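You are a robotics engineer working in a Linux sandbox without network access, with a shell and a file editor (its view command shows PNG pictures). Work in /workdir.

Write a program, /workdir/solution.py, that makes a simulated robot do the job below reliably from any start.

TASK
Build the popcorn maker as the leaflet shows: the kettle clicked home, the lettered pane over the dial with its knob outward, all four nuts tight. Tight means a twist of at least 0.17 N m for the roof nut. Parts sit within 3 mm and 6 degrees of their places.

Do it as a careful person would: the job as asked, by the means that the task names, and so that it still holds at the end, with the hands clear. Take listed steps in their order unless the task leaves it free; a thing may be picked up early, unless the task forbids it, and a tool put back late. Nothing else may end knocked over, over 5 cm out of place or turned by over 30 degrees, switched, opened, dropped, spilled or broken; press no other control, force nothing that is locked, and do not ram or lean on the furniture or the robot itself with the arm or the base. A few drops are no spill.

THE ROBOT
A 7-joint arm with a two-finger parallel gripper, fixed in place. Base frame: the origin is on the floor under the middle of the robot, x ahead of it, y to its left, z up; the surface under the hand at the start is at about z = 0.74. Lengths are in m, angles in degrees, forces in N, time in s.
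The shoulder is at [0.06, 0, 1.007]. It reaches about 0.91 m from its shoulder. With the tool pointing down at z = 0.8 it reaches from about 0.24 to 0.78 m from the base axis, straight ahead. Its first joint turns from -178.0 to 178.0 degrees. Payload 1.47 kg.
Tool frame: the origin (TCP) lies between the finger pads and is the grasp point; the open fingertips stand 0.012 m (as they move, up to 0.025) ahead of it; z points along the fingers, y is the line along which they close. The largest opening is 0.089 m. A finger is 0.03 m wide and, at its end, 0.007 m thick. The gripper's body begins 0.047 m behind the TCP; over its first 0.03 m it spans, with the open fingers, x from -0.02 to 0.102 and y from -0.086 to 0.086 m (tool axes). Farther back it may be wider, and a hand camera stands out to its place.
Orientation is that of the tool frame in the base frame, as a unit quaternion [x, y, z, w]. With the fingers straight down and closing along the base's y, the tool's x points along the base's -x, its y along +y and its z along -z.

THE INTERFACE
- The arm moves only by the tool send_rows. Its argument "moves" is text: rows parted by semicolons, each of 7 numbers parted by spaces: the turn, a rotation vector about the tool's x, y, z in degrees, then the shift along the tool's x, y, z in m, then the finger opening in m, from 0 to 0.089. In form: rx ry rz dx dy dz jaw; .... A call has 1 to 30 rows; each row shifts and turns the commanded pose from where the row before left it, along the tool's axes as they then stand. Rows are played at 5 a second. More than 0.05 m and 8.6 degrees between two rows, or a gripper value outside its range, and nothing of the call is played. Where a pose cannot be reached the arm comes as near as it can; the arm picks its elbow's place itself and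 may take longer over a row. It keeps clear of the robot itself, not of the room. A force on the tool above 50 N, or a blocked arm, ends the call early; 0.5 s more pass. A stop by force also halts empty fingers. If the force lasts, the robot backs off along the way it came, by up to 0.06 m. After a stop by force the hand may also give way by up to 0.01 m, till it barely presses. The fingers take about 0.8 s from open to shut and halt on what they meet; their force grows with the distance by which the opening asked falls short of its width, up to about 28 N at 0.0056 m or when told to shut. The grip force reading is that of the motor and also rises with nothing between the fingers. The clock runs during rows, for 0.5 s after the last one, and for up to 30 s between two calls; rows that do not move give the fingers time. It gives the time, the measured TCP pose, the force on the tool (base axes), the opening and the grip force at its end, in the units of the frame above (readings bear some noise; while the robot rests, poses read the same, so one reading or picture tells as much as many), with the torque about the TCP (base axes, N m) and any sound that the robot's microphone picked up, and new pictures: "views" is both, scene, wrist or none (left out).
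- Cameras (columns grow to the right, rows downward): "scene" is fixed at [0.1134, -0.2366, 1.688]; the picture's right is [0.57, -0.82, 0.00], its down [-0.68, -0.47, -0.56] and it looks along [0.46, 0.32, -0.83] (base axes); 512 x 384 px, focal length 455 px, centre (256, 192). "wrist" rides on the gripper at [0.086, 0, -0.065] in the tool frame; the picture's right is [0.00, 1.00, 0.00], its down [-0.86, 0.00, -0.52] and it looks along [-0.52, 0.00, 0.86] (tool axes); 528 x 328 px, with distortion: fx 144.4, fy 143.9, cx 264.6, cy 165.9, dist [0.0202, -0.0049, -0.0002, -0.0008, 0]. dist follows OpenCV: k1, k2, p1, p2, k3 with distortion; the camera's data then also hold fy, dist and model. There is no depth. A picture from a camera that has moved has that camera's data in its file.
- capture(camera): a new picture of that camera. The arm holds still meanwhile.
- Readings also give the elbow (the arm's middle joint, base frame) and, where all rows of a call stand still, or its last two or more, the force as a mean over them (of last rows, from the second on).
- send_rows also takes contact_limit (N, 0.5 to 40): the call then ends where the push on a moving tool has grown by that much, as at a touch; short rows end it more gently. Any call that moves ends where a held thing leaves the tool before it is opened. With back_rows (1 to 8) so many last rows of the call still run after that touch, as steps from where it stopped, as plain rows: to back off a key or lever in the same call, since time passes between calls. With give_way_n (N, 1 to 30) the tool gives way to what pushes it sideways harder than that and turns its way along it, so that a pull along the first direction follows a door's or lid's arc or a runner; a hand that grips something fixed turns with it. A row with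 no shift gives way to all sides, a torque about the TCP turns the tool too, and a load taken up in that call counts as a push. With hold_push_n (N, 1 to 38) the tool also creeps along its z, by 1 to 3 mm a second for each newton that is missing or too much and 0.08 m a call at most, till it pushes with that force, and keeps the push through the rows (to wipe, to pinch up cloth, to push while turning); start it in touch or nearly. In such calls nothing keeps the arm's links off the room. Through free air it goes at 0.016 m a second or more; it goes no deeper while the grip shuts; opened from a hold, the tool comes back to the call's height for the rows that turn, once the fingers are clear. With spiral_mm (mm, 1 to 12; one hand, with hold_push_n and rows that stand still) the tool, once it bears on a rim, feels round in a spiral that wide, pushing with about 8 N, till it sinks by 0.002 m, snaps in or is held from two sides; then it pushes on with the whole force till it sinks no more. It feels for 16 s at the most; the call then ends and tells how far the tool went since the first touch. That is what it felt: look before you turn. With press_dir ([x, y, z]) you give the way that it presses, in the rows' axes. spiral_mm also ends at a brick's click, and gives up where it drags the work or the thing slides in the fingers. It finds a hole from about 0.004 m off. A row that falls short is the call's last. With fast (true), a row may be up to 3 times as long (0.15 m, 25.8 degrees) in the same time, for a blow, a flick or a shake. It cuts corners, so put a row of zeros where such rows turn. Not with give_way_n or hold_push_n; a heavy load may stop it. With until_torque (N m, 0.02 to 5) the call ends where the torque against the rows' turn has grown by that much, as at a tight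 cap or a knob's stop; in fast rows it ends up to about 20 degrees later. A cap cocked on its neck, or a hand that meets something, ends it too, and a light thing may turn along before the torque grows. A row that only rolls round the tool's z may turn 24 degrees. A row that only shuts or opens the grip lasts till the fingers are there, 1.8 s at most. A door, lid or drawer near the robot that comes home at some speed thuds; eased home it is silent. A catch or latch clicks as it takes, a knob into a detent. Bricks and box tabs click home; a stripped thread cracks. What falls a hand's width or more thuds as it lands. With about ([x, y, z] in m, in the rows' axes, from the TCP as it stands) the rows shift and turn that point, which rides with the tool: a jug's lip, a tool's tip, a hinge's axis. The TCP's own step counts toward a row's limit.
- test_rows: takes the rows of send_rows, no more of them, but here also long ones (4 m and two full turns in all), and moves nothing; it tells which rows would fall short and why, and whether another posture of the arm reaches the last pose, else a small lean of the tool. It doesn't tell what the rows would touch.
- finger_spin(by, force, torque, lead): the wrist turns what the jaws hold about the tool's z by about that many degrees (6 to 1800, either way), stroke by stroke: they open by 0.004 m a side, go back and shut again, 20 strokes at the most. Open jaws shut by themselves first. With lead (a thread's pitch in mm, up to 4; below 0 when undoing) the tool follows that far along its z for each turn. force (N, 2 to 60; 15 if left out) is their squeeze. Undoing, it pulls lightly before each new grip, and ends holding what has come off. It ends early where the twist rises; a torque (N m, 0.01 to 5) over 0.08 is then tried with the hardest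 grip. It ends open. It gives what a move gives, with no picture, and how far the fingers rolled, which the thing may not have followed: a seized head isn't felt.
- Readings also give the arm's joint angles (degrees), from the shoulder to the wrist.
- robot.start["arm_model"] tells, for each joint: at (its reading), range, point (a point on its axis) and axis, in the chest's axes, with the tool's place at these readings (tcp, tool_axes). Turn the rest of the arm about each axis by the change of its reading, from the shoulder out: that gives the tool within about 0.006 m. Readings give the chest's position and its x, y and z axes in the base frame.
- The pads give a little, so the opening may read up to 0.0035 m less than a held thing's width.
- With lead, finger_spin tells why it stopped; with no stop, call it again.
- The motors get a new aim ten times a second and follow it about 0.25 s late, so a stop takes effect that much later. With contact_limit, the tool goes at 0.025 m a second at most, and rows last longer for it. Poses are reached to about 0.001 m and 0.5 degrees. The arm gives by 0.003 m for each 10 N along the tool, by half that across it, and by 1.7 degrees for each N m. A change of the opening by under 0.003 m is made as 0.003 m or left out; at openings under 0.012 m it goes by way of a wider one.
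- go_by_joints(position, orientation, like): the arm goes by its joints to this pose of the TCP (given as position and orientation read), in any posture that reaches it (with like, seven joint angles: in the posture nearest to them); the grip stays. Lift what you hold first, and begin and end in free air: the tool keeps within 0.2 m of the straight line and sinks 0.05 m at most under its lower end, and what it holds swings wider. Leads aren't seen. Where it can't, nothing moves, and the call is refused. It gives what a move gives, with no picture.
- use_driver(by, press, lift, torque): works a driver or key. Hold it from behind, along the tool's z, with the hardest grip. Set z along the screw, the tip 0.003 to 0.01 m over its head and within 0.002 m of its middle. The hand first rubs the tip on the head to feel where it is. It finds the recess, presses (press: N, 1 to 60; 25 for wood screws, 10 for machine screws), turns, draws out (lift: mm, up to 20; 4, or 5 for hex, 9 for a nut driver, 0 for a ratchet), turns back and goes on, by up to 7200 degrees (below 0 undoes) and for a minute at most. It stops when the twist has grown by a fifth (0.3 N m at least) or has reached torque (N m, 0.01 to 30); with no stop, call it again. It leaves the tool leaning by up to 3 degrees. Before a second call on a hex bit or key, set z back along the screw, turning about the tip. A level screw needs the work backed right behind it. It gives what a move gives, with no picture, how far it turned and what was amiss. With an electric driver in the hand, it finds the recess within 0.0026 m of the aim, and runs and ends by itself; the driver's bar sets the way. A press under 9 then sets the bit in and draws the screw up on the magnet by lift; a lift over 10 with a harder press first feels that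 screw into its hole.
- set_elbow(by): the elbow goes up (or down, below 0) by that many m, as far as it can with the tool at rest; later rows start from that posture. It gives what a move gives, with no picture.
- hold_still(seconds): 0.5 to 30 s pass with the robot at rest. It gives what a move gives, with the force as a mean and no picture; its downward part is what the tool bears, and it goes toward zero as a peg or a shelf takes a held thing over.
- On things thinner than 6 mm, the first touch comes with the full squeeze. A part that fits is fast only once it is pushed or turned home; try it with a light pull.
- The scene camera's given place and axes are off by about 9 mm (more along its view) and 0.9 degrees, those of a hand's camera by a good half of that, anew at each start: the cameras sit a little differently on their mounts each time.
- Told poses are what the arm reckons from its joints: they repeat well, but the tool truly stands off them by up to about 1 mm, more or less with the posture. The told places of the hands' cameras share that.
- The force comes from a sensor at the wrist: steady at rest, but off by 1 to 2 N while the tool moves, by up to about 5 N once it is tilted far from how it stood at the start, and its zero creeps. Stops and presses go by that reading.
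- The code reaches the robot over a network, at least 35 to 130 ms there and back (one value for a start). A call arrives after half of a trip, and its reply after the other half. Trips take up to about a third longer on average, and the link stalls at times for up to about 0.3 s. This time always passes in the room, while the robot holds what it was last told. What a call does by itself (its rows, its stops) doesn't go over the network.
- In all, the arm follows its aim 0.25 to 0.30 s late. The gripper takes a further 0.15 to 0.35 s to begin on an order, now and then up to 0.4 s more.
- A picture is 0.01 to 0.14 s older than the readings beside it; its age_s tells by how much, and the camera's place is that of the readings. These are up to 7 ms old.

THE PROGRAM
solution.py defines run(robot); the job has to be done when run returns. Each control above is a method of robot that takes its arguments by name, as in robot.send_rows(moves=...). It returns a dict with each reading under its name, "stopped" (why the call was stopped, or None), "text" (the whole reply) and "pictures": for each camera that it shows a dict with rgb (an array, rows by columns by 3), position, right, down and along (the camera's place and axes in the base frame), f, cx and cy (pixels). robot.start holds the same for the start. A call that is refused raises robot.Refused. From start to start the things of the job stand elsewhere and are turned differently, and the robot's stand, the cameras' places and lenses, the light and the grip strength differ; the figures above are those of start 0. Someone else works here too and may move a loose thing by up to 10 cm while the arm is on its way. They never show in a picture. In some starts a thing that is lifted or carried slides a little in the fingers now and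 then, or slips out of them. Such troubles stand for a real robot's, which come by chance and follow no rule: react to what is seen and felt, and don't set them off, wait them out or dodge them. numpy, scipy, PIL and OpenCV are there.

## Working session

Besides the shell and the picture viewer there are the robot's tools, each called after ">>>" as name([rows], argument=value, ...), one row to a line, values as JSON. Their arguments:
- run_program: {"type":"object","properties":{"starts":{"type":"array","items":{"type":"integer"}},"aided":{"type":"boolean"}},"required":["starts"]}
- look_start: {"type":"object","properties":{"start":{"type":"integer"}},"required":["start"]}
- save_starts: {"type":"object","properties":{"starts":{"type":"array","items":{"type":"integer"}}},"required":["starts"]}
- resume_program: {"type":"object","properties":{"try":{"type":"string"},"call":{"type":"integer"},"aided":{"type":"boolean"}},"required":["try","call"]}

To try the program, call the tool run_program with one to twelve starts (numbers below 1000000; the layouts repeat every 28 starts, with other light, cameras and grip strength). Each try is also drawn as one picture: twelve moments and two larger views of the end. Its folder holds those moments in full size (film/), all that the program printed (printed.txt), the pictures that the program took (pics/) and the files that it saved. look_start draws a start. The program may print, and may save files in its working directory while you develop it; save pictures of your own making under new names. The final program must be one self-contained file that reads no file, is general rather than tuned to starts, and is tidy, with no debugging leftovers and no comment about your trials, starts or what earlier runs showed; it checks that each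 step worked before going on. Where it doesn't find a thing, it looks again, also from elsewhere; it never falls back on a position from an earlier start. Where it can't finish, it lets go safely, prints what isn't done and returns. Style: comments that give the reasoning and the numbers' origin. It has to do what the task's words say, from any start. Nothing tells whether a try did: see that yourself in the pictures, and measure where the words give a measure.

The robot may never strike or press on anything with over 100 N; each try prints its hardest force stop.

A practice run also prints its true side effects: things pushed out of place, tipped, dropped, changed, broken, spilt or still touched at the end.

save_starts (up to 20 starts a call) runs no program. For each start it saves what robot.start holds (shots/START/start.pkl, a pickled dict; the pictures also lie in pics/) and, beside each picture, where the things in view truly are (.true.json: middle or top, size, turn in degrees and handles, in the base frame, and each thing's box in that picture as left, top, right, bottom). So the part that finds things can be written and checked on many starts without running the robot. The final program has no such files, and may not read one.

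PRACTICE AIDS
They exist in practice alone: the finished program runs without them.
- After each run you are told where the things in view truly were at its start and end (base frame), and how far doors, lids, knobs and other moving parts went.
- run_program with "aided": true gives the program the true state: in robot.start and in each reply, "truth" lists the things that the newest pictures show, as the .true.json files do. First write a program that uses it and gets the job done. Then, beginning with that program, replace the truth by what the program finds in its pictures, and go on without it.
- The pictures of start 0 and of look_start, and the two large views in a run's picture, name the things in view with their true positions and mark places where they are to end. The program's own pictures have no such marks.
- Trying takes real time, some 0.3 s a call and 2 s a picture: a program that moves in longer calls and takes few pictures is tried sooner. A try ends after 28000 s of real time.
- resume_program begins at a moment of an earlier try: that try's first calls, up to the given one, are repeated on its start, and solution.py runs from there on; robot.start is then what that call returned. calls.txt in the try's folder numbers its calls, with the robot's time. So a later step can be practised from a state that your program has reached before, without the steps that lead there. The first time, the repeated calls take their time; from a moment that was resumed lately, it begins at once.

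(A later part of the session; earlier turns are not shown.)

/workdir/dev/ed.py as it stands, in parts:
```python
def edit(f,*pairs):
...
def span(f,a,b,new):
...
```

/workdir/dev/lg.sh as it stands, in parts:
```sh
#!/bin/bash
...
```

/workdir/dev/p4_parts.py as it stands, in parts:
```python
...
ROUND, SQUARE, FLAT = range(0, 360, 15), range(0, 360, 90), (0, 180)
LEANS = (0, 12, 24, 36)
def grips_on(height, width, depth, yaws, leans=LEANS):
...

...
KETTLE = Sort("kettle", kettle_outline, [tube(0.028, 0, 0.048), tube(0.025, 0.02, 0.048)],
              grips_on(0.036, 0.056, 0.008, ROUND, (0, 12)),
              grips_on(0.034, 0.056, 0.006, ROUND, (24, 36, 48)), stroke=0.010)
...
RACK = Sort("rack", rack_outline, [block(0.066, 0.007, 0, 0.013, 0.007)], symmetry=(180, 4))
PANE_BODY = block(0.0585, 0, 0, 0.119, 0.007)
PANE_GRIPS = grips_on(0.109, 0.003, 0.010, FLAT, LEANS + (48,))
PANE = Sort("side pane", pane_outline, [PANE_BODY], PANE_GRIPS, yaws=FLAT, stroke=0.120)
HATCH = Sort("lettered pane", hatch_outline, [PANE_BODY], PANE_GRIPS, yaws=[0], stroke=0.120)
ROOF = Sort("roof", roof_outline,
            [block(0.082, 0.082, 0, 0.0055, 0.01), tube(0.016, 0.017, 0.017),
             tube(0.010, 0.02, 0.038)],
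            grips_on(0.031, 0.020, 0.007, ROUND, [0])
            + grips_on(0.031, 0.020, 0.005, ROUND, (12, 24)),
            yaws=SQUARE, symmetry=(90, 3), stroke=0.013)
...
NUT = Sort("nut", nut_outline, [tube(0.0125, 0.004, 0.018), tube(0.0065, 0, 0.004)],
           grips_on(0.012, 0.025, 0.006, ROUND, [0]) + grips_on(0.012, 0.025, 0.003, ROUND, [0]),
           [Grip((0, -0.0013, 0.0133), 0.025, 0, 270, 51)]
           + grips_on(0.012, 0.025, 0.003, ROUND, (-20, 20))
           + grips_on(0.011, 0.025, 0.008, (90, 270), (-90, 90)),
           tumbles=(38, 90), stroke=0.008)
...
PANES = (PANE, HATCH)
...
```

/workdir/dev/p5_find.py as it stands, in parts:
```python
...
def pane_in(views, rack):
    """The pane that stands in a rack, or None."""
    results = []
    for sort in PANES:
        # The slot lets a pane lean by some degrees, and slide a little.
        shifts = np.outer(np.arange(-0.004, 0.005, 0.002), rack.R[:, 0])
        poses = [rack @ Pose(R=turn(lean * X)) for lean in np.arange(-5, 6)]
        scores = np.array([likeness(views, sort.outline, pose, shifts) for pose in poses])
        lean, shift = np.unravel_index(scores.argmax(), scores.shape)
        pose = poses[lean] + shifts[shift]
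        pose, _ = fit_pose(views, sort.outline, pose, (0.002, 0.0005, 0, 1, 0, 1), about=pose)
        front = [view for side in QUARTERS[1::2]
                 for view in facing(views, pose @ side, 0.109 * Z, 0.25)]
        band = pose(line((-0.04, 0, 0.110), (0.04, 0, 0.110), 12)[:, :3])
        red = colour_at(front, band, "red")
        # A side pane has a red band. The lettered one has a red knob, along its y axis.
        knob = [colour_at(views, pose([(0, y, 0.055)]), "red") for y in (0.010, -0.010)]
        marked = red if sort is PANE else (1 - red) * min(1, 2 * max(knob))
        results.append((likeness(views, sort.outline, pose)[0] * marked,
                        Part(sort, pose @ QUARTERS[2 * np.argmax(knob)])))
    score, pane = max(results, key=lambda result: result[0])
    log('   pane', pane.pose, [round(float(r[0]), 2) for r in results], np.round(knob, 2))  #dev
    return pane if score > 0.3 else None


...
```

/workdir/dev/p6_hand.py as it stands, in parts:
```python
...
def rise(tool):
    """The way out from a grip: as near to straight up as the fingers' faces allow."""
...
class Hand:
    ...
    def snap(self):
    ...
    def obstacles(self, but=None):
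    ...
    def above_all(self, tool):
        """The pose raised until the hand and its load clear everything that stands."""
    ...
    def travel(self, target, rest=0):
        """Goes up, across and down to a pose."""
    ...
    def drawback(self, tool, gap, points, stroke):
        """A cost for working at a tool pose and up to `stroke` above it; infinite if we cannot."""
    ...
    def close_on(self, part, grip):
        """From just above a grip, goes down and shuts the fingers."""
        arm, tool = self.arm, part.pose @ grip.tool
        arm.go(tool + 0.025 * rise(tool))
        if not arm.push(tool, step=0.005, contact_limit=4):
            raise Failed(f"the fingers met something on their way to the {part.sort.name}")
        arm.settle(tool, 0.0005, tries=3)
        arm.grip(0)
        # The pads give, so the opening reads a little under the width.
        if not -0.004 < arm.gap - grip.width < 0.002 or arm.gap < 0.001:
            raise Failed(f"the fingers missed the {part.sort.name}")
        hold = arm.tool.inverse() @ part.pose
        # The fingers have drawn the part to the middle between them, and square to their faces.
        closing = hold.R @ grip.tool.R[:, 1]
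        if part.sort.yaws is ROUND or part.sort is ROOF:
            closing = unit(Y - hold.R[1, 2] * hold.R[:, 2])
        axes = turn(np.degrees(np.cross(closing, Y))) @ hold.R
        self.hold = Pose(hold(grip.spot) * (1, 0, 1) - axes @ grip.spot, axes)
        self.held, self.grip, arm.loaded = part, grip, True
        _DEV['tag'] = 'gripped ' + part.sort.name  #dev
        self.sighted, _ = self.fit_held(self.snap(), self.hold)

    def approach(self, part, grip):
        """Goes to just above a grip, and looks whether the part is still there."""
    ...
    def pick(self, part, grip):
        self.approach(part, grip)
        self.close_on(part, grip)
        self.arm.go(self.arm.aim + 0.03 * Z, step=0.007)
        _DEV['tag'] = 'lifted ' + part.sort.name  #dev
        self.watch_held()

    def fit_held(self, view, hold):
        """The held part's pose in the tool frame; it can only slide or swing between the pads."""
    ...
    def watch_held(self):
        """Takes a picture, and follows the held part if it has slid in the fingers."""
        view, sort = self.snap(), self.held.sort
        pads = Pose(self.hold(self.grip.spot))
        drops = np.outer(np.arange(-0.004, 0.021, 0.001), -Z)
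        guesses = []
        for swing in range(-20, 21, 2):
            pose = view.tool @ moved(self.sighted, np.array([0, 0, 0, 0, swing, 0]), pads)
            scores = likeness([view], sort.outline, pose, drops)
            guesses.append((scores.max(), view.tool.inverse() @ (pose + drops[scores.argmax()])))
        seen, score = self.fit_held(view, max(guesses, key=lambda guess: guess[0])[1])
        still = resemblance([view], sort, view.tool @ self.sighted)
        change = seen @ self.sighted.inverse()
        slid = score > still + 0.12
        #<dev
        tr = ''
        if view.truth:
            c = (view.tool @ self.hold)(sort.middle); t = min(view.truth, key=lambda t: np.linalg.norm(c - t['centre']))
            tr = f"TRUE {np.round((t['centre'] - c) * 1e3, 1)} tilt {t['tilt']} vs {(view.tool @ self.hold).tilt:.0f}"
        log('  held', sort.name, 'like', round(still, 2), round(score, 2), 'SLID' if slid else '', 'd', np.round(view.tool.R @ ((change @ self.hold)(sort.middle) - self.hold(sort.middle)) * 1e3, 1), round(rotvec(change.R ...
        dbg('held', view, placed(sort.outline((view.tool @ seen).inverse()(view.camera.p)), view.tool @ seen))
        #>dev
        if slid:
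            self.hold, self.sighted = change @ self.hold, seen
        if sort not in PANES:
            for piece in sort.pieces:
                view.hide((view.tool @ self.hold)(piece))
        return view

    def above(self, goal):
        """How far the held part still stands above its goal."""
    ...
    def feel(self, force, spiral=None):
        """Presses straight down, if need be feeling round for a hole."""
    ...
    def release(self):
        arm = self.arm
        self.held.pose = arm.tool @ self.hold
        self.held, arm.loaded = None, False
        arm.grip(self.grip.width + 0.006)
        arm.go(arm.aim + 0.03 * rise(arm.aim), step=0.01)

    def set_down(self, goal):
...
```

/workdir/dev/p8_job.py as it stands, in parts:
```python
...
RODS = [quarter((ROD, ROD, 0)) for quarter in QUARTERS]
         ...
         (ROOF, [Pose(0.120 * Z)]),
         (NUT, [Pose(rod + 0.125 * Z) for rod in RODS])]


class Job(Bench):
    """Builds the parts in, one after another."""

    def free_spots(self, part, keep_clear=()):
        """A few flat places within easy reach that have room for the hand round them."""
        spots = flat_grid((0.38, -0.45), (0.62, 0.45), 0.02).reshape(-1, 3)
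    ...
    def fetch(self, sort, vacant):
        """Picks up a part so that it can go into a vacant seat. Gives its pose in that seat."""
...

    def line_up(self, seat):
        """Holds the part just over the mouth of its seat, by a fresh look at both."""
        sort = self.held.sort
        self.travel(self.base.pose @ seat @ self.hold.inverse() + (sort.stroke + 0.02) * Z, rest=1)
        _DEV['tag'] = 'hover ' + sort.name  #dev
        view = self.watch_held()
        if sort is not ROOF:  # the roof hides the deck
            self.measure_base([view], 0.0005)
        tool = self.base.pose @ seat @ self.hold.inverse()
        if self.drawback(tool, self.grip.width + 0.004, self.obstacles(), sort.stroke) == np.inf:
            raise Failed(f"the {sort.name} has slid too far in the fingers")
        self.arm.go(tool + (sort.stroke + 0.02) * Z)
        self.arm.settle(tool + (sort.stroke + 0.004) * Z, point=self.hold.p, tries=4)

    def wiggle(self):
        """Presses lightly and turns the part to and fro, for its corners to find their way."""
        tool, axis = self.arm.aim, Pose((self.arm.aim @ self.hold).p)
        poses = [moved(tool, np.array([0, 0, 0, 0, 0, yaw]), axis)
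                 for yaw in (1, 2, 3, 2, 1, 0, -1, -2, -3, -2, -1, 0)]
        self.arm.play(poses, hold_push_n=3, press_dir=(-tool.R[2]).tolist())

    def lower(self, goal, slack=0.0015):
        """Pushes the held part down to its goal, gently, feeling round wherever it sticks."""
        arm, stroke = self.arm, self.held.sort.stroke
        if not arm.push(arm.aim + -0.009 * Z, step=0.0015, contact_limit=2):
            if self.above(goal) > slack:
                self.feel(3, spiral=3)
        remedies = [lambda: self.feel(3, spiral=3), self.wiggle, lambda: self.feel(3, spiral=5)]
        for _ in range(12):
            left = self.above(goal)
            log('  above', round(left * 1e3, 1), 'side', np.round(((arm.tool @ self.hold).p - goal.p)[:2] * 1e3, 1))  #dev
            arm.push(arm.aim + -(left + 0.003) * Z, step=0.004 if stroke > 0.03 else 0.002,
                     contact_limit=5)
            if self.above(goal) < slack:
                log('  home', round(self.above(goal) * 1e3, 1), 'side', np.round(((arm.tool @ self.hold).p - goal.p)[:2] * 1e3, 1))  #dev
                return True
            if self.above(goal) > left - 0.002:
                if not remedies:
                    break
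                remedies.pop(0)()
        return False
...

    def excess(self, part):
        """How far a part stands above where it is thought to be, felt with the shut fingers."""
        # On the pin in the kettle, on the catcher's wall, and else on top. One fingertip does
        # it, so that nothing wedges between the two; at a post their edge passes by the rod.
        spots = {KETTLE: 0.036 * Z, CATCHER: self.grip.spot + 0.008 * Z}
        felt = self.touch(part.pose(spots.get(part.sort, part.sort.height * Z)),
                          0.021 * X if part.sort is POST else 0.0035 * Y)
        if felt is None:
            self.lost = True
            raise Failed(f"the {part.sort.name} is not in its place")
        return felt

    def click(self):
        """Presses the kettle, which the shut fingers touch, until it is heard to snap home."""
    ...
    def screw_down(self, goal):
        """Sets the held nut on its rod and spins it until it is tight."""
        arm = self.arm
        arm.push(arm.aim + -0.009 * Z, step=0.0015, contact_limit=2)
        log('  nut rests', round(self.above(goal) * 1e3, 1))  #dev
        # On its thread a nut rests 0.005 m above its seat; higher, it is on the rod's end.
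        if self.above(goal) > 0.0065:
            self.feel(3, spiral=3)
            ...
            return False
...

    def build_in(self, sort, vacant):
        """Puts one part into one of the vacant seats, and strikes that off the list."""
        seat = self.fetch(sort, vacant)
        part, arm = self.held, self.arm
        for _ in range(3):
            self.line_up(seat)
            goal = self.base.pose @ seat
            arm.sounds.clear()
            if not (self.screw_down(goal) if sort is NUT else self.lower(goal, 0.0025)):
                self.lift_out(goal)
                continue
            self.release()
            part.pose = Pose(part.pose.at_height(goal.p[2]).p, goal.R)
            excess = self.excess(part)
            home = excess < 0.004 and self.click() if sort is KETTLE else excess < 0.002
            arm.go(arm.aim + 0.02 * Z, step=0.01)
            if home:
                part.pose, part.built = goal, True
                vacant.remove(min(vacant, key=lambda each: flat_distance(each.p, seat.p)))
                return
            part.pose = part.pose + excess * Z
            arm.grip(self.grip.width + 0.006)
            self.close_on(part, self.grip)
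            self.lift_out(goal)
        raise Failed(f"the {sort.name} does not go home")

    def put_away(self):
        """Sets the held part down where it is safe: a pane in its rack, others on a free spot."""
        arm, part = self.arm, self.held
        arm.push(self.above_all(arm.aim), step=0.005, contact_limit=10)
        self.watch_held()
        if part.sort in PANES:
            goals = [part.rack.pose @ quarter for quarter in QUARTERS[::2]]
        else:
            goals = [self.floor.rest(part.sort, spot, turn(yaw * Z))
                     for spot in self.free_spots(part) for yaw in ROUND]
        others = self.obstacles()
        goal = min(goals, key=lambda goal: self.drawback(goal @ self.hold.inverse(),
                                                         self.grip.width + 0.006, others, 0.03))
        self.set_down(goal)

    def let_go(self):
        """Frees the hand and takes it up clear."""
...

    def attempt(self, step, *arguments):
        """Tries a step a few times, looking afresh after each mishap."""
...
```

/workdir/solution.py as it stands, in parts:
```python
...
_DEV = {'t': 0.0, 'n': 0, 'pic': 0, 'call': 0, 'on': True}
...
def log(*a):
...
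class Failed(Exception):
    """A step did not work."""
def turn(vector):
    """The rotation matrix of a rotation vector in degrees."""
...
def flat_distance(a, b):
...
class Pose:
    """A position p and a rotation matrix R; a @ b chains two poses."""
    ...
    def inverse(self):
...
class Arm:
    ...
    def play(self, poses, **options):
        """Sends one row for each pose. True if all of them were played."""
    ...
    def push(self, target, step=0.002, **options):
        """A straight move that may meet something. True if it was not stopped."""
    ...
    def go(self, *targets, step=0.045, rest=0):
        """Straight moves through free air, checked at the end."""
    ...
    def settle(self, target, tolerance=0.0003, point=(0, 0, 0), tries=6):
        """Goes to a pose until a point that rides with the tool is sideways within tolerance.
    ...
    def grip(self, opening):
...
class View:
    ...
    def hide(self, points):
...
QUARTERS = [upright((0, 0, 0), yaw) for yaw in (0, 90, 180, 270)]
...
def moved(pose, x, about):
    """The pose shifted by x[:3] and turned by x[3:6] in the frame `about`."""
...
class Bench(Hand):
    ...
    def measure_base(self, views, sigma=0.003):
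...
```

```bash
cd /workdir && bash dev/lg.sh 023 "c472" "ZZZ" 170 | grep -v "settle\|   pane\|^.*\] pane\|base <\|above" | head -90
```

```text
[954s c472] MISHAP the side pane does not go home
[956s c474] held side pane like 0.44 0.53 d [ 7. 0.3 -18.2] 8.5 TRUE [21.6 -0.2 -3. ] tilt 29 vs 2
[961s c475] rows 20 {} off [-8.6 5.1 12.1] <.7201 -.3692 .9085 yaw -90.4 tilt 155.8> F [ 0.2 -0.4 -0.8] / out of reach, approached as far as the arm can: row 19 (row 19: 
[961s c475] missed <.7287 -.3743 .8964 yaw -90.6 tilt 155.9> [-.0086 .0051 .0121] [-.0169 .0738 .1231] [-17.1, 70.4, -26.8, 23.7, 3.2, 77.7, 65.6]
[962s c476] rows 2 {} off [-8.1 5.1 9.9] <.7206 -.3692 .9063 yaw -90.4 tilt 155.8> F [ 0.3 -0.4 -1. ] / out of reach, approached as far as the arm can: row 1 (row 1: the 
[962s c476] missed <.7287 -.3743 .8964 yaw -90.6 tilt 155.9> [-.0081 .0051 .0099] [-.0169 .0738 .1231] [-16.6, 69.3, -26.6, 26.2, 2.8, 76.3, 65.7]
[962s c477] rows 2 {} off [-7.5 4.2 7.9] <.7212 -.3701 .9043 yaw -90.4 tilt 155.8> F [ 0.1 -0.2 -0.3] / out of reach, approached as far as the arm can: row 1 (row 1: the 
[962s c477] missed <.7287 -.3743 .8964 yaw -90.6 tilt 155.9> [-.0075 .0042 .0079] [-.0965 -.005 .1401] [-16.9, 70.0, -26.5, 25.3, 2.8, 76.4, 65.7]
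[964s c478] rows 27 cl3 off [ 0.7 0.6 127.3] <.7219 -.3695 .8973 yaw -90.3 tilt 155.6> F [ 0.3 -0.3 0.6] | CONTACT
[967s c480] rows 7 cl10 off [-1.7 0. -8.5] <.7202 -.3695 .9188 yaw -90.5 tilt 155.9> F [ 0.1 -0.3 0. ] / out of reach, approached as far as the arm can: row 6 (row 6: the
[968s c481] missed <.694 -.3539 .9749 yaw -90.3 tilt 155.6> [-.002 -.0004 -.0087] [ .3162 -.3517 -.0897] [-10.6, 50.3, -25.2, 51.8, -2.5, 69.6, 65.6]
[974s c485] go_by_joints {'position': [0.46, 0.2, 1.04], 'orientation': [.9961946980917454, 0.0, .08715574274765815, 0.0], 'like': [26.56505117707799, -10.0, 0.0, 120.0, 
[1025s c512] go_by_joints {'position': [0.46, 0.2, 1.04], 'orientation': [.9961946980917454, 0.0, .08715574274765815, 0.0], 'like': [26.56505117707799, -10.0, 0.0, 120.0,
[1029s c513] missed <.6577 -.3344 .937 yaw -29.2 tilt 180.0> [ .0003 -.0001 -.0046] [.3615 .0241 .0452] [-20.3, 52.2, -20.5, 46.9, 16.5, 83.2, -6.1]
[1036s c519] plan side pane <.6634 -.3808 .748 yaw 89.2 tilt 5.0> 1.5 (<.6527 -.3777 .8707 yaw -91.8 tilt 167.0>, <.6277 .0104 .9213 yaw -0.9 tilt 168.0>)
[1046s c525] grip 0 -> .0032 24.8 [ 0.6 -0.5 -0.1]
[1048s c528] held side pane like 0.33 0.61 SLID d [ 0.2 6.9 -6.9] -7.7 TRUE [ 1. 1. -14.4] tilt 5 vs 5
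[1053s c530] held side pane like 0.37 0.44 d [ 10.3 -0. -18.3] 12.3 TRUE [ 6.5 0.7 -6.8] tilt 8 vs 0
[1055s c532] missed <.6247 .0107 1.0532 yaw -1.4 tilt 160.2> [-.0004 -0. .0077] [ .0027 -.5842 .2101] [18.5, 1.1, -17.3, 107.2, -0.5, 51.4, 2.7]
[1056s c533] missed <.6247 .0107 1.0532 yaw -1.4 tilt 160.2> [-.0004 .0005 .0041] [-.0089 -.3579 -.3745] [18.6, 1.4, -17.3, 107.4, -0.7, 51.1, 3.4]
[1061s c538] rows 6 cl2 off [2. 0.5 5.3] <.6273 .0111 1.0497 yaw -1.5 tilt 159.4> F [ 0. 0.6 -0.3] | CONTACT
[1079s c539] rows 3 push3 off [-1.6 -1. -8.2] <.6257 .0101 1.0415 yaw -2.0 tilt 159.2> F [-0.1 -0.2 1.9] | / the tool went since the first touch: [-.0013, -.0008, -.0009]
[1080s c540] rows 29 cl5 off [ -0.8 -0.2 117.1] <.6249 .0099 1.0412 yaw -2.5 tilt 158.9> F [-0.1 -0.2 1. ] | CONTACT
[1098s c541] rows 3 push3 off [1.6 1.5 0.2] <.6265 .0114 1.0414 yaw -1.7 tilt 159.6> F [-2.7 0.2 4.1] | / the tool went since the first touch: [.0008, .0016, -.0001]
[1099s c542] rows 29 cl5 off [ 0. -0.2 117.2] <.6265 .0112 1.0413 yaw -1.0 tilt 159.3> F [-0.3 0.2 1.3] | CONTACT
[1102s c543] rows 12 push3 off [ 0.2 -0.2 0. ] <.6267 .011 1.0413 yaw -0.4 tilt 159.0> F [-1. -0.2 2.4] 
[1103s c544] rows 29 cl5 off [ -0.2 0.1 115.3] <.6265 .0111 1.0413 yaw -0.5 tilt 159.2> F [-0.6 -0.1 1.3] | CONTACT
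[1120s c545] rows 3 push3 off [ 1.7 -5.1 0. ] <.6282 .006 1.0413 yaw 1.3 tilt 159.3> F [-1.5 -0.3 2.8] | / the tool went since the first touch: [.0017, -.0051, .0001]
[1121s c546] rows 29 cl5 off [ -0.6 -0.3 117.2] <.6276 .0057 1.0413 yaw 1.3 tilt 159.1> F [-0.6 0. 1.4] | CONTACT
[1124s c549] held side pane like 0.39 0.48 d [-0.1 0.1 3.9] -0.1 TRUE [16.7 2.9 -1.5] tilt 19 vs 0
[1131s c555] rows 30 cl5 off [ -0.4 -0.1 114.3] <.6246 .0115 1.0405 yaw -1.4 tilt 160.0> F [-0.3 0.2 0.7] | CONTACT
[1132s c556] rows 29 cl5 off [ -0.2 0. 114.2] <.6244 .0115 1.0404 yaw -1.4 tilt 160.0> F [-0.3 0. 0.7] | CONTACT
[1150s c557] rows 3 push3 off [-0.9 0.9 -1.1] <.6235 .0124 1.0393 yaw -1.3 tilt 160.1> F [-1.5 0. 3.2] | / the tool went since the first touch: [-.0011, .0009, -.0009]
[1151s c558] rows 29 cl5 off [ -0.8 0.7 114.9] <.6227 .0131 1.0391 yaw -0.6 tilt 160.0> F [-0.5 0. 1.2] | CONTACT
[1154s c559] rows 12 push3 off [ 0. -1. 0.2] <.6227 .0121 1.0393 yaw -0.2 tilt 160.0> F [-0.9 -0.3 2.3] 
[1155s c560] rows 29 cl5 off [ -0.4 0.4 112.9] <.6223 .0125 1.0391 yaw -0.2 tilt 159.7> F [-0.5 -0.2 0.9] | CONTACT
[1172s c561] rows 3 push3 off [ 4.7 -3.8 1.4] <.627 .0087 1.0405 yaw -0.0 tilt 160.2> F [-0.5 0.6 1.9] | / the tool went since the first touch: [.0041, -.0039, .0012]
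[1174s c562] rows 29 cl5 off [ -0.5 -0.1 116. ] <.6265 .0086 1.0402 yaw -0.1 tilt 160.0> F [-0.1 0.2 0.9] | CONTACT
[1177s c565] held side pane like 0.45 0.57 SLID d [-5.9 0. -7.2] -7.8 TRUE [13.4 0.9 -6.5] tilt 15 vs 0
[1184s c571] rows 6 cl2 off [ 0.2 -0.3 1.3] <.6216 .0103 1.052 yaw -1.3 tilt 152.3> F [-0.2 -0.3 0.3] | CONTACT
[1192s c572] rows 3 push3 off [ -2.5 -2.8 -12.1] <.6191 .0075 1.0399 yaw -1.4 tilt 152.0> F [-0.2 -0.2 0.6] | SANK| / the tool went since the first touch: [-.0025, -.0029
[1193s c573] rows 27 cl5 off [ -0.3 0. 107.2] <.6188 .0075 1.0397 yaw -1.4 tilt 152.1> F [-0.6 -0.3 0.6] | CONTACT
[1210s c574] rows 3 push3 off [-1.9 0.4 -2.1] <.6169 .0079 1.0376 yaw 0.4 tilt 152.0> F [-2. -0.8 2.2] | / the tool went since the first touch: [-.0024, .0006, -.0021]
[1211s c575] rows 27 cl5 off [ 0. 0.7 104.8] <.6169 .0086 1.0353 yaw -0.6 tilt 152.3> F [-0.1 -0.1 -0.8] | CONTACT
[1217s c576] home 1.1 side [-0.3 0.2]
[1227s c582] MISHAP the side pane is not in its place
[1236s c588] go_by_joints {'position': [0.46, 0.2, 1.04], 'orientation': [.9961946980917454, 0.0, .08715574274765815, 0.0], 'like': [26.56505117707799, -10.0, 0.0, 120.0,
[1295s c615] go_by_joints {'position': [0.46, 0.2, 1.04], 'orientation': [.9961946980917454, 0.0, .08715574274765815, 0.0], 'like': [26.56505117707799, -10.0, 0.0, 120.0,
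[1318s c628] plan side pane <.5993 -.3803 .748 yaw 89.4 tilt 5.0> 0.59 (<.5886 -.3801 .871 yaw -90.6 tilt 175.0>, <.6325 .0101 .9216 yaw -1.3 tilt 180.0>)
[1327s c633] grip 0 -> .0032 25.3 [ 0.7 -0.2 -0.2]
[1329s c636] held side pane like 0.08 0.45 SLID d [ -0.2 12. -18.3] -14.0000 TRUE [-0.4 -0.1 -0.3] tilt 5 vs 5
[1334s c638] held side pane like 0.38 0.55 SLID d [-1.6 0.2 4.3] -1.8 TRUE [ 7.2 1.7 20.5] tilt 14 vs 0
[1340s c643] rows 30 cl5 off [ -0.4 -0.6 106.8] <.6233 .0113 1.0388 yaw -1.5 tilt 164.0> F [-0.4 -0.1 0.2] | CONTACT
[1342s c644] rows 27 cl5 off [ -0.4 0.4 106.4] <.6229 .0117 1.0386 yaw -1.4 tilt 164.0> F [-0.6 0.1 0.8] | CONTACT
[1345s c645] rows 3 push3 off [ 0.4 0.6 -10.7] <.6233 .0123 1.0279 yaw -0.8 tilt 163.9> F [-0.6 0. 0.4] | SANK| / the tool went since the first touch: [-.0005, .0002, -.0
[1346s c646] rows 24 cl5 off [ 0. 0.1 95.7] <.6233 .0124 1.0279 yaw -0.8 tilt 163.9> F [-0.5 0.2 0.7] | CONTACT
[1349s c647] rows 12 push3 off [ 0.1 -0.4 -0.2] <.6234 .012 1.0277 yaw -0.7 tilt 163.7> F [-2.1 0.1 3.4] 
[1350s c648] rows 24 cl5 off [-0.6 -0.2 95.5] <.6228 .0118 1.0276 yaw -0.7 tilt 163.9> F [-1.3 0.2 1.8] | CONTACT
[1372s c649] rows 3 push3 off [ -0.6 3.7 -56.7] <.6222 .0155 .9709 yaw 1.9 tilt 165.0> F [3.6 0.5 1.4] | / the tool went since the first touch: [-.0006, .0037, -.0567]
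[1374s c650] rows 10 cl5 off [ 2.2 1.4 30. ] <.6244 .0169 .9603 yaw 2.0 tilt 164.3> F [ 1.6 0.7 -0.5] | CONTACT
[1375s c651] rows 8 cl5 off [ 1.3 0.5 23.2] <.6257 .0174 .9554 yaw 2.1 tilt 163.9> F [2.2 1.4 0.9] | CONTACT
[1376s c652] rows 6 cl5 off [ 0.9 0.5 18.8] <.6266 .0179 .951 yaw 2.3 tilt 163.9> F [ 4.1 1.6 -0.2] | CONTACT
[1378s c653] rows 5 cl5 off [ 0.1 0. 18.3] <.6267 .0179 .9505 yaw 2.3 tilt 163.8> F [4.2 1.8 0. ] | CONTACT
[1386s c656] held side pane like 0.58 0.65 d [ 0.5 0.2 -16.8] 0.3 TRUE [ 8.6 1.3 16.6] tilt 15 vs 1
[1394s c663] rows 30 cl5 off [ 0.3 0.3 107. ] <.6248 .0116 1.039 yaw -1.8 tilt 164.2> F [-0.6 -0.2 0.8] | CONTACT
[1395s c664] rows 27 cl5 off [ -1.1 -0.1 106.4] <.6237 .0115 1.0386 yaw -1.7 tilt 164.1> F [-0.6 0.1 1. ] | CONTACT
[1403s c665] rows 3 push3 off [ 1.1 2.5 -10.3] <.6248 .014 1.0283 yaw -2.1 tilt 164.0> F [-0.1 -0.3 0.2] | SANK| / the tool went since the first touch: [.0011, .0026, -.0
[1404s c666] rows 25 cl5 off [-0.1 0.1 96. ] <.6247 .0141 1.0282 yaw -2.1 tilt 164.0> F [-0.4 0. 0.7] | CONTACT
[1407s c667] rows 12 push3 off [ 0.4 -0.1 -0.1] <.6251 .014 1.0281 yaw -2.2 tilt 163.8> F [-1.4 0.1 3.4] 
[1408s c668] rows 24 cl5 off [-0.4 -0.2 95.9] <.6247 .0138 1.0281 yaw -2.2 tilt 163.9> F [-0.3 0.3 1.5] | CONTACT
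[1428s c669] rows 3 push3 off [ 0.1 5.1 -57.8] <.6248 .0189 .9703 yaw 1.4 tilt 168.9> F [2.9 0.9 0.7] | / the tool went since the first touch: [0.0, .0052, -.0577]
[1430s c670] rows 10 cl5 off [ 1.8 0.9 29.2] <.6266 .0198 .9597 yaw 1.8 tilt 168.7> F [ 4.7 1.3 -0.4] | CONTACT
[1431s c671] rows 7 cl5 off [ 0.6 0.7 23.6] <.6272 .0205 .9561 yaw 1.6 tilt 168.2> F [ 2. 0.9 -0.7] | CONTACT
[1433s c672] rows 6 cl5 off [ 0.9 1. 17.3] <.6281 .0215 .9498 yaw 1.7 tilt 167.9> F [3.3 1.2 0.5] | CONTACT
[1435s c673] rows 5 cl5 off [ 1.5 0.9 10.9] <.6296 .0224 .9434 yaw 1.9 tilt 167.5> F [ 0.4 0.8 -0.6] | CONTACT
[1436s c674] home -3.6 side [-3.6 17.7]
[1445s c680] MISHAP the side pane is not in its place
[1453s c686] go_by_joints {'position': [0.46, 0.2, 1.04], 'orientation': [.9961946980917454, 0.0, .08715574274765815, 0.0], 'like': [26.56505117707799, -10.0, 0.0, 120.0,
[1510s c713] go_by_joints {'position': [0.46, 0.2, 1.04], 'orientation': [.9961946980917454, 0.0, .08715574274765815, 0.0], 'like': [26.56505117707799, -10.0, 0.0, 120.0,
[1550s c736] go_by_joints {'position': [0.46, 0.2, 1.04], 'orientation': [.9961946980917454, 0.0, .08715574274765815, 0.0], 'like': [26.56505117707799, -10.0, 0.0, 120.0,
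[1607s c763] go_by_joints {'position': [0.46, 0.2, 1.04], 'orientation': [.9961946980917454, 0.0, .08715574274765815, 0.0], 'like': [26.56505117707799, -10.0, 0.0, 120.0,
[1638s c780] go_by_joints {'position': [0.46, 0.2, 1.04], 'orientation': [.9961946980917454, 0.0, .08715574274765815, 0.0], 'like': [26.56505117707799, -10.0, 0.0, 120.0,
[1655s c789] go_by_joints {'position': [0.46, 0.2, 1.04], 'orientation': [.9961946980917454, 0.0, .08715574274765815, 0.0], 'like': [26.56505117707799, -10.0, 0.0, 120.0,
[1715s c816] go_by_joints {'position': [0.46, 0.2, 1.04], 'orientation': [.9961946980917454, 0.0, .08715574274765815, 0.0], 'like': [26.56505117707799, -10.0, 0.0, 120.0,
[1750s c836] MISHAP no side pane was found
[1760s c842] go_by_joints {'position': [0.46, 0.2, 1.04], 'orientation': [.9961946980917454, 0.0, .08715574274765815, 0.0], 'like': [26.56505117707799, -10.0, 0.0, 120.0,
[1818s c869] go_by_joints {'position': [0.46, 0.2, 1.04], 'orientation': [.9961946980917454, 0.0, .08715574274765815, 0.0], 'like': [26.56505117707799, -10.0, 0.0, 120.0,
[1859s c892] go_by_joints {'position': [0.46, 0.2, 1.04], 'orientation': [.9961946980917454, 0.0, .08715574274765815, 0.0], 'like': [26.56505117707799, -10.0, 0.0, 120.0,
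[1912s c919] go_by_joints {'position': [0.46, 0.2, 1.04], 'orientation': [.9961946980917454, 0.0, .08715574274765815, 0.0], 'like': [26.56505117707799, -10.0, 0.0, 120.0,
[1953s c942] go_by_joints {'position': [0.46, 0.2, 1.04], 'orientation': [.9961946980917454, 0.0, .08715574274765815, 0.0], 'like': [26.56505117707799, -10.0, 0.0, 120.0,
```

```bash
cd /workdir && cat dev/ed.py && cat > tmp/e1.py <<'EOF'
import sys; sys.path.insert(0,'dev')
from ed import *
edit('p4_parts.py',
("""PANE_GRIPS = grips_on(0.109, 0.003, 0.010, FLAT, LEANS + (48,))
""","""# A deep grip keeps a pane from turning; a hand that leans far has no room for it.
PANE_GRIPS = (grips_on(0.100, 0.003, 0.014, FLAT, (0, 12, 24))
              + grips_on(0.109, 0.003, 0.010, FLAT, (36, 48)))
"""))
edit('p5_find.py', ("np.arange(-5, 6)]", "np.arange(-6, 7)]"))
edit('p6_hand.py',
("arm.go(tool + 0.025 * rise(tool))", "arm.go(tool + 0.04 * rise(tool))"),
("""        _DEV['tag'] = 'gripped ' + part.sort.name  #dev
        self.sighted, _ = self.fit_held(self.snap(), self.hold)
""","""        _DEV['tag'] = 'gripped ' + part.sort.name  #dev
        if part.sort not in PANES:
            self.sighted, _ = self.fit_held(self.snap(), self.hold)
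"""),
("""        self.arm.go(self.arm.aim + 0.03 * Z, step=0.007)
        _DEV['tag'] = 'lifted ' + part.sort.name  #dev
        self.watch_held()
""","""        self.arm.go(self.arm.aim + 0.03 * Z, step=0.007)
"""),
("""        view, sort = self.snap(), self.held.sort
        pads = Pose(self.hold(self.grip.spot))
        drops""","""        view, sort = self.snap(), self.held.sort
        #<dev
        tr = ''
        if view.truth:
            c = (view.tool @ self.hold)(sort.middle); t = min(view.truth, key=lambda t: np.linalg.norm(c - t['centre']))
            tr = f"TRUE {np.round((t['centre'] - c) * 1e3, 1)} tilt {t['tilt']} vs {(view.tool @ self.hold).tilt:.0f}"
        if sort in PANES: log('  held', sort.name, tr)
        #>dev
        if sort in PANES:  # the camera sees it edge on, which tells nothing
            return view
        pads = Pose(self.hold(self.grip.spot))
        drops"""),
("""        #<dev
        tr = ''
        if view.truth:
            c = (view.tool @ self.hold)(sort.middle); t = min(view.truth, key=lambda t: np.linalg.norm(c - t['centre']))
            tr = f"TRUE {np.round((t['centre'] - c) * 1e3, 1)} tilt {t['tilt']} vs {(view.tool @ self.hold).tilt:.0f}"
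        log('  held', sort.name, 'like'""","""        #<dev
        log('  held', sort.name, 'like'"""),
("""        if sort not in PANES:
            for piece in sort.pieces:
                view.hide((view.tool @ self.hold)(piece))
        return view
""","""        for piece in sort.pieces:
            view.hide((view.tool @ self.hold)(piece))
        return view
"""))
span('p8_job.py', "    def line_up(self, seat):", "    def excess(self, part):", '''    def line_up(self, seat):
        """Holds the part over the mouth of its seat, by a fresh look at both."""
        sort = self.held.sort
        hover = (sort.stroke + SLIDE) * Z
        self.travel(self.base.pose @ seat @ self.hold.inverse() + hover, rest=1)
        _DEV['tag'] = 'hover ' + sort.name  #dev
        view = self.watch_held()
        if sort is not ROOF:  # the roof hides the deck
            self.measure_base([view], 0.0005)
        tool = self.base.pose @ seat @ self.hold.inverse()
        if self.drawback(tool, self.grip.width + 0.004, self.obstacles(), sort.stroke) == np.inf:
            raise Failed(f"the {sort.name} has slid too far in the fingers")
        self.arm.go(tool + hover)

    def enter(self, goal):
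        """Brings the held part from above into the mouth of its seat, or onto its rim."""
        arm, stroke = self.arm, self.held.sort.stroke
        tool = goal @ self.hold.inverse() + stroke * Z
        if arm.push(tool + 0.004 * Z, step=0.004, contact_limit=3):
            arm.settle(tool + 0.004 * Z, point=self.hold.p, tries=4)
            return arm.push(arm.aim + -0.009 * Z, step=0.0015, contact_limit=2)
        return False

    def enter_slot(self, goal, mouth):
        """Finds the slot for the held pane, `mouth` above its goal, by touching lightly.

        Pressing and feeling round would not do: a push on one corner turns it in the fingers.
        """
        def tool(along, across, up):
            return goal @ Pose((along, across, mouth + up)) @ self.hold.inverse()

        # A touch beside the slot tells how far the pane has slid.
        arm = self.arm
        arm.go(tool(0, 0.0045, SLIDE))
        if arm.push(tool(0, 0.0045, -0.005), step=0.0015, contact_limit=2):
            raise Failed(f"the {self.held.sort.name} touches nothing beside its slot")
        log('  slid', round((self.above(goal) - mouth) * 1e3, 1))  #dev
        self.hold = self.hold + (mouth - self.above(goal)) * arm.tool.R[2]
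        for along, across in SEARCH:
            arm.go(arm.aim + 0.003 * Z)
            arm.settle(tool(along, across, 0.003), point=self.hold.p, tries=4)
            if arm.push(arm.aim + -0.011 * Z, step=0.001, contact_limit=2):
                log('  entered', along, across)  #dev
                return True
        return False

    def wiggle(self):
        """Presses lightly and turns the part to and fro, for its corners to find their way."""
        tool, axis = self.arm.aim, Pose((self.arm.aim @ self.hold).p)
        poses = [moved(tool, np.array([0, 0, 0, 0, 0, yaw]), axis)
                 for yaw in (1, 2, 3, 2, 1, 0, -1, -2, -3, -2, -1, 0)]
        self.arm.play(poses, hold_push_n=3, press_dir=(-tool.R[2]).tolist())

    def lower(self, goal):
        """Pushes the held part down, gently, feeling round if it sticks. True if it seems home."""
        arm, sort = self.arm, self.held.sort
        # A long part that stops a little short may only have slid, and cannot fall from there.
        slack = SLIDE if sort.stroke > 0.1 else 0.0025
        remedies = [lambda: self.feel(3, spiral=3), self.wiggle, lambda: self.feel(3, spiral=5)]
        for _ in range(12):
            left = self.above(goal)
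            log('  above', round(left * 1e3, 1), 'side', np.round(((arm.tool @ self.hold).p - goal.p)[:2] * 1e3, 1))  #dev
            arm.push(arm.aim + -(left + 0.003) * Z, step=0.004 if left > 0.02 else 0.002,
                     contact_limit=5)
            stuck = self.above(goal) > left - 0.002
            if stuck and self.above(goal) > slack:
                self.watch_held()
            if self.above(goal) < (slack if stuck else 0.0025):
                log('  home', round(self.above(goal) * 1e3, 1), 'side', np.round(((arm.tool @ self.hold).p - goal.p)[:2] * 1e3, 1))  #dev
                return True
            if stuck:
                if sort in PANES or not remedies:
                    break
                remedies.pop(0)()
        return False

    def insert(self, goal):
        """Takes the held part from above its seat down into it. True if it seems home."""
        sort = self.held.sort
        if sort in PANES:
            return self.enter_slot(goal, sort.stroke) and self.lower(goal)
        entered = self.enter(goal)
        if sort is NUT:
            return self.screw_down(goal)
        if not entered and self.above(goal) > max(0.0025, sort.stroke - 0.006):
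            self.feel(3, spiral=3)
        return self.lower(goal)

    def lift_out(self, goal):
        rest = self.held.sort.stroke + 0.015 - self.above(goal)
        if rest > 0 and not self.arm.push(self.arm.aim + rest * Z, step=0.004, contact_limit=10):
            raise Failed(f"the {self.held.sort.name} is stuck")

''')
edit('p8_job.py',
("""         (NUT, [Pose(rod + 0.125 * Z) for rod in RODS])]
""","""         (NUT, [Pose(rod + 0.125 * Z) for rod in RODS])]

SLIDE = 0.02  # about the most that a part can slide in the fingers and still be held

# Places to try for a pane, along and across its slot, which takes it from about 1 mm off.
SEARCH = 0.001 * np.array([(0, 0), (1.2, 0), (-1.2, 0), (0, 1), (0, -1), (1.2, 1), (-1.2, -1),
                           (1.2, -1), (-1.2, 1), (2.5, 0), (-2.5, 0), (0, 2), (0, -2)])
"""),
("""        arm = self.arm
        arm.push(arm.aim + -0.009 * Z, step=0.0015, contact_limit=2)
        log('  nut rests'""","""        arm = self.arm
        log('  nut rests'"""),
('''"""Sets the held nut on its rod and spins it until it is tight."""''','''"""Spins the held nut, which rests on its rod, until it is tight."""'''))
span('p8_job.py', "    def build_in(self, sort, vacant):", "    def let_go(self):", '''    def build_in(self, sort, vacant):
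        """Puts one part into one of the vacant seats, and strikes that off the list."""
        seat = self.fetch(sort, vacant)
        part, arm, inside = self.held, self.arm, False
        for _ in range(3):
            if not inside:
                self.line_up(seat)
            goal = self.base.pose @ seat
            arm.sounds.clear()
            if not (self.lower(goal) if inside else self.insert(goal)):
                self.lift_out(goal)
                if sort in PANES:
                    break  # it has to be measured anew, in a rack
                inside = False
                continue
            self.release()
            part.pose = goal + (part.pose(self.grip.spot) - goal(self.grip.spot)) * (1, 1, 0)
            excess = self.excess(part)
            home = excess < 0.004 and self.click() if sort is KETTLE else excess < 0.002
            arm.go(arm.aim + 0.02 * Z, step=0.01)
            if home:
                part.pose, part.built = goal, True
                vacant.remove(min(vacant, key=lambda each: flat_distance(each.p, seat.p)))
                return
            part.pose = part.pose + excess * Z
            arm.grip(self.grip.width + 0.006)
            self.close_on(part, self.grip)
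            inside = sort.stroke > 0.1
            if inside:
                self.wiggle()
            else:
                self.lift_out(goal)
        raise Failed(f"the {sort.name} does not go home")

    def put_away(self):
        """Sets the held part down where it is safe: a pane in a rack, others on a free spot."""
        arm, part = self.arm, self.held
        arm.push(self.above_all(arm.aim), step=0.005, contact_limit=10)
        self.watch_held()
        if part.sort in PANES:
            full = [each.rack for each in self.parts
                    if each.sort in PANES and not each.built and each is not part]
            racks = [each for each in self.parts if each.sort is RACK and each not in full]
            goals = [rack.pose @ quarter for rack in racks for quarter in QUARTERS[::2]]
        else:
            goals = [self.floor.rest(part.sort, spot, turn(yaw * Z))
                     for spot in self.free_spots(part) for yaw in ROUND]
        others = self.obstacles()
        goal = min(goals, key=lambda goal: self.drawback(goal @ self.hold.inverse(),
                                                         self.grip.width + 0.006, others, 0.035))
        if part.sort not in PANES:
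            return self.set_down(goal)
        self.travel(goal @ self.hold.inverse() + (RACK.height + SLIDE) * Z)
        if not self.enter_slot(goal, RACK.height):
            raise Failed(f"the {part.sort.name} does not go into a rack")
        arm.push(arm.aim + -0.01 * Z, contact_limit=3)
        self.release()
        part.rack = racks[goals.index(goal) // 2]

''')
EOF
python3 tmp/e1.py
cat > dev/x6.py <<'EOF'

def run(robot):
    try:
        job = Job(robot); left = job.restore(None); arm = job.arm
        seat = job.fetch(PANE, left[0][1]); part = job.held
        job.line_up(seat); goal = job.base.pose @ seat
        log('RESULT', job.insert(goal))
        def regrip():
            job.release(); part.pose = goal; job.close_on(part, job.grip); job.lift_out(goal); job.watch_held()
        regrip()
        def tool(a, c, up): return goal @ Pose((a * 1e-3, c * 1e-3, 0.120 + up)) @ job.hold.inverse()
        def probe(a, c):
            arm.settle(tool(a, c, 0.003), point=job.hold.p, tries=4)
            ok = arm.push(arm.aim + -0.011 * Z, step=0.001, contact_limit=2)
            at = goal.inverse() @ arm.tool @ job.hold
            log('PROBE', a, c, ok, np.round(at.p * 1e3, 1), round(at.yaw, 1))
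            arm.push(arm.aim + (0.124 - job.above(goal)) * Z, step=0.003, contact_limit=10); job.watch_held()
        for series in ([(0, 0), (0, .7), (0, -.7), (0, 1.4), (0, -1.4), (0, 2.1), (0, -2.1)], [(.7, 0), (-.7, 0), (1.4, 0), (-1.4, 0), (2.1, 0), (-2.1, 0), (3, 0), (3, 0), (3, 0), (0, 0)]):
            job.line_up(seat); goal = job.base.pose @ seat
            job.enter_slot(goal, 0.120); arm.push(arm.aim + (0.124 - job.above(goal)) * Z, step=0.003, contact_limit=10)
            for a, c in series: probe(a, c)
        job.let_go()
        log('RACKED')
        job.attempt(job.build_in, *left[0])
    except Exception: log(_tb.format_exc()); print(_tb.format_exc()[-200:])
EOF
cat dev/build.py; python3 dev/build.py dev dev/x6.py && python3 -c "import ast;ast.parse(open('solution.py').read())"
```

```text
def edit(f,*pairs):
    f='/workdir/dev/'+f; s=open(f).read()
    for a,b in pairs:
        assert a in s,(f,a)
        s=s.replace(a,b)
    open(f,'w').write(s)
def span(f,a,b,new):
    f='/workdir/dev/'+f; s=open(f).read(); i=s.index(a); j=s.index(b,i) if b else len(s)
    open(f,'w').write(s[:i]+new+s[j:])
import sys,glob,re
mode=sys.argv[1]; src=''.join(open(f).read() for f in sorted(glob.glob('/workdir/dev/p[0-9]*.py')))
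if mode=='final':
    src=re.sub(r'(?ms)^ *#<dev\n.*?^ *#>dev\n','',src)
    src=''.join(l for l in src.splitlines(True) if not l.rstrip().endswith('#dev'))
    src=re.sub(r'\n{4,}','\n\n\n',src).rstrip()+'\n'
for f in sys.argv[2:]: src+='\n'+open(f).read()
open('/workdir/solution.py' if mode!='lib' else '/workdir/dev/sol.py','w').write(src)
compile(src,'solution.py','exec')
```

>>> resume_program(try="023_start118", call=405, aided=true)

```text
start 118: the program ran to its end; ended at 748 s after 0 calls; force stops 0; side effects: none; picture: runs/024_start118/film.png
truly, at the start (base frame, m): popcorn maker base middle [0.664, -0.06, 0.839], turned -90.0 degrees; popcorn catcher middle [0.71, 0.114, 0.76], turned -176.0 degrees; kernel stirrer middle [0.337, -0.147, 0.756], turned -79.0 degrees; kettle lid middle [0.567, -0.259, 0.759], turned -101.0 degrees; corner post middle [0.523, 0.325, 0.81], turned -90.0 degrees; corner post middle [0.523, 0.255, 0.81], turned -90.0 degrees; corner post middle [0.523, 0.185, 0.81], turned -90.0 degrees; corner post middle [0.523, 0.115, 0.81], turned -90.0 degrees; side pane middle [0.726, -0.38, 0.807], turned -90.0 degrees; side pane middle [0.661, -0.38, 0.807], turned -90.0 degrees; side pane middle [0.596, -0.38, 0.807], turned -90.0 degrees; hatch pane middle [0.525, -0.38, 0.807], turned -90.0 degrees; popcorn maker roof middle [0.668, 0.275, 0.767], turned -90.0 degrees; popping kettle middle [0.701, -0.186, 0.772], turned 84.0 degrees; roof nut middle [0.459, -0.026, 0.753], turned -93.0 degrees; roof nut middle [0.464, -0.169, 0.752], turned -87.0 degrees
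truly, at the end (base frame, m): popcorn maker base middle [0.624, -0.055, 0.839], turned -90.0 degrees; popcorn catcher middle [0.629, -0.055, 0.81], turned 90.0 degrees; kettle lid middle [0.628, -0.056, 0.88], turned -129.0 degrees; corner post middle [0.563, 0.009, 0.856], turned -91.0 degrees; corner post middle [0.563, -0.121, 0.856], turned -90.0 degrees; corner post middle [0.777, -0.102, 0.757], turned 63.0 degrees; corner post middle [0.523, 0.115, 0.81], turned -90.0 degrees; side pane middle [0.724, -0.38, 0.807], turned -90.0 degrees; side pane middle [0.659, -0.38, 0.807], turned -90.0 degrees; side pane middle [0.594, -0.38, 0.807], turned -90.0 degrees; hatch pane middle [0.523, -0.38, 0.807], turned -90.0 degrees; popcorn maker roof middle [0.668, 0.275, 0.767], turned -90.0 degrees; popping kettle middle [0.628, -0.055, 0.85], turned 132.0 degrees; roof nut middle [0.459, -0.026, 0.753], turned -93.0 degrees; roof nut middle [0.464, -0.169, 0.752], turned -87.0 degrees; roof nut middle [0.485, 0.056, 0.757], turned 110.0 degrees
bot); left = job.restore(None); arm = job.arm
                             ~~~~~~~~~~~^^^^^^
  File "solution.py", line 1905, in _restore
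    raise Exception('no checkpoint')
Exception: no checkpoint
```

```bash
cd /workdir && python3 dev/build.py dev
```

```text
(no output)
```

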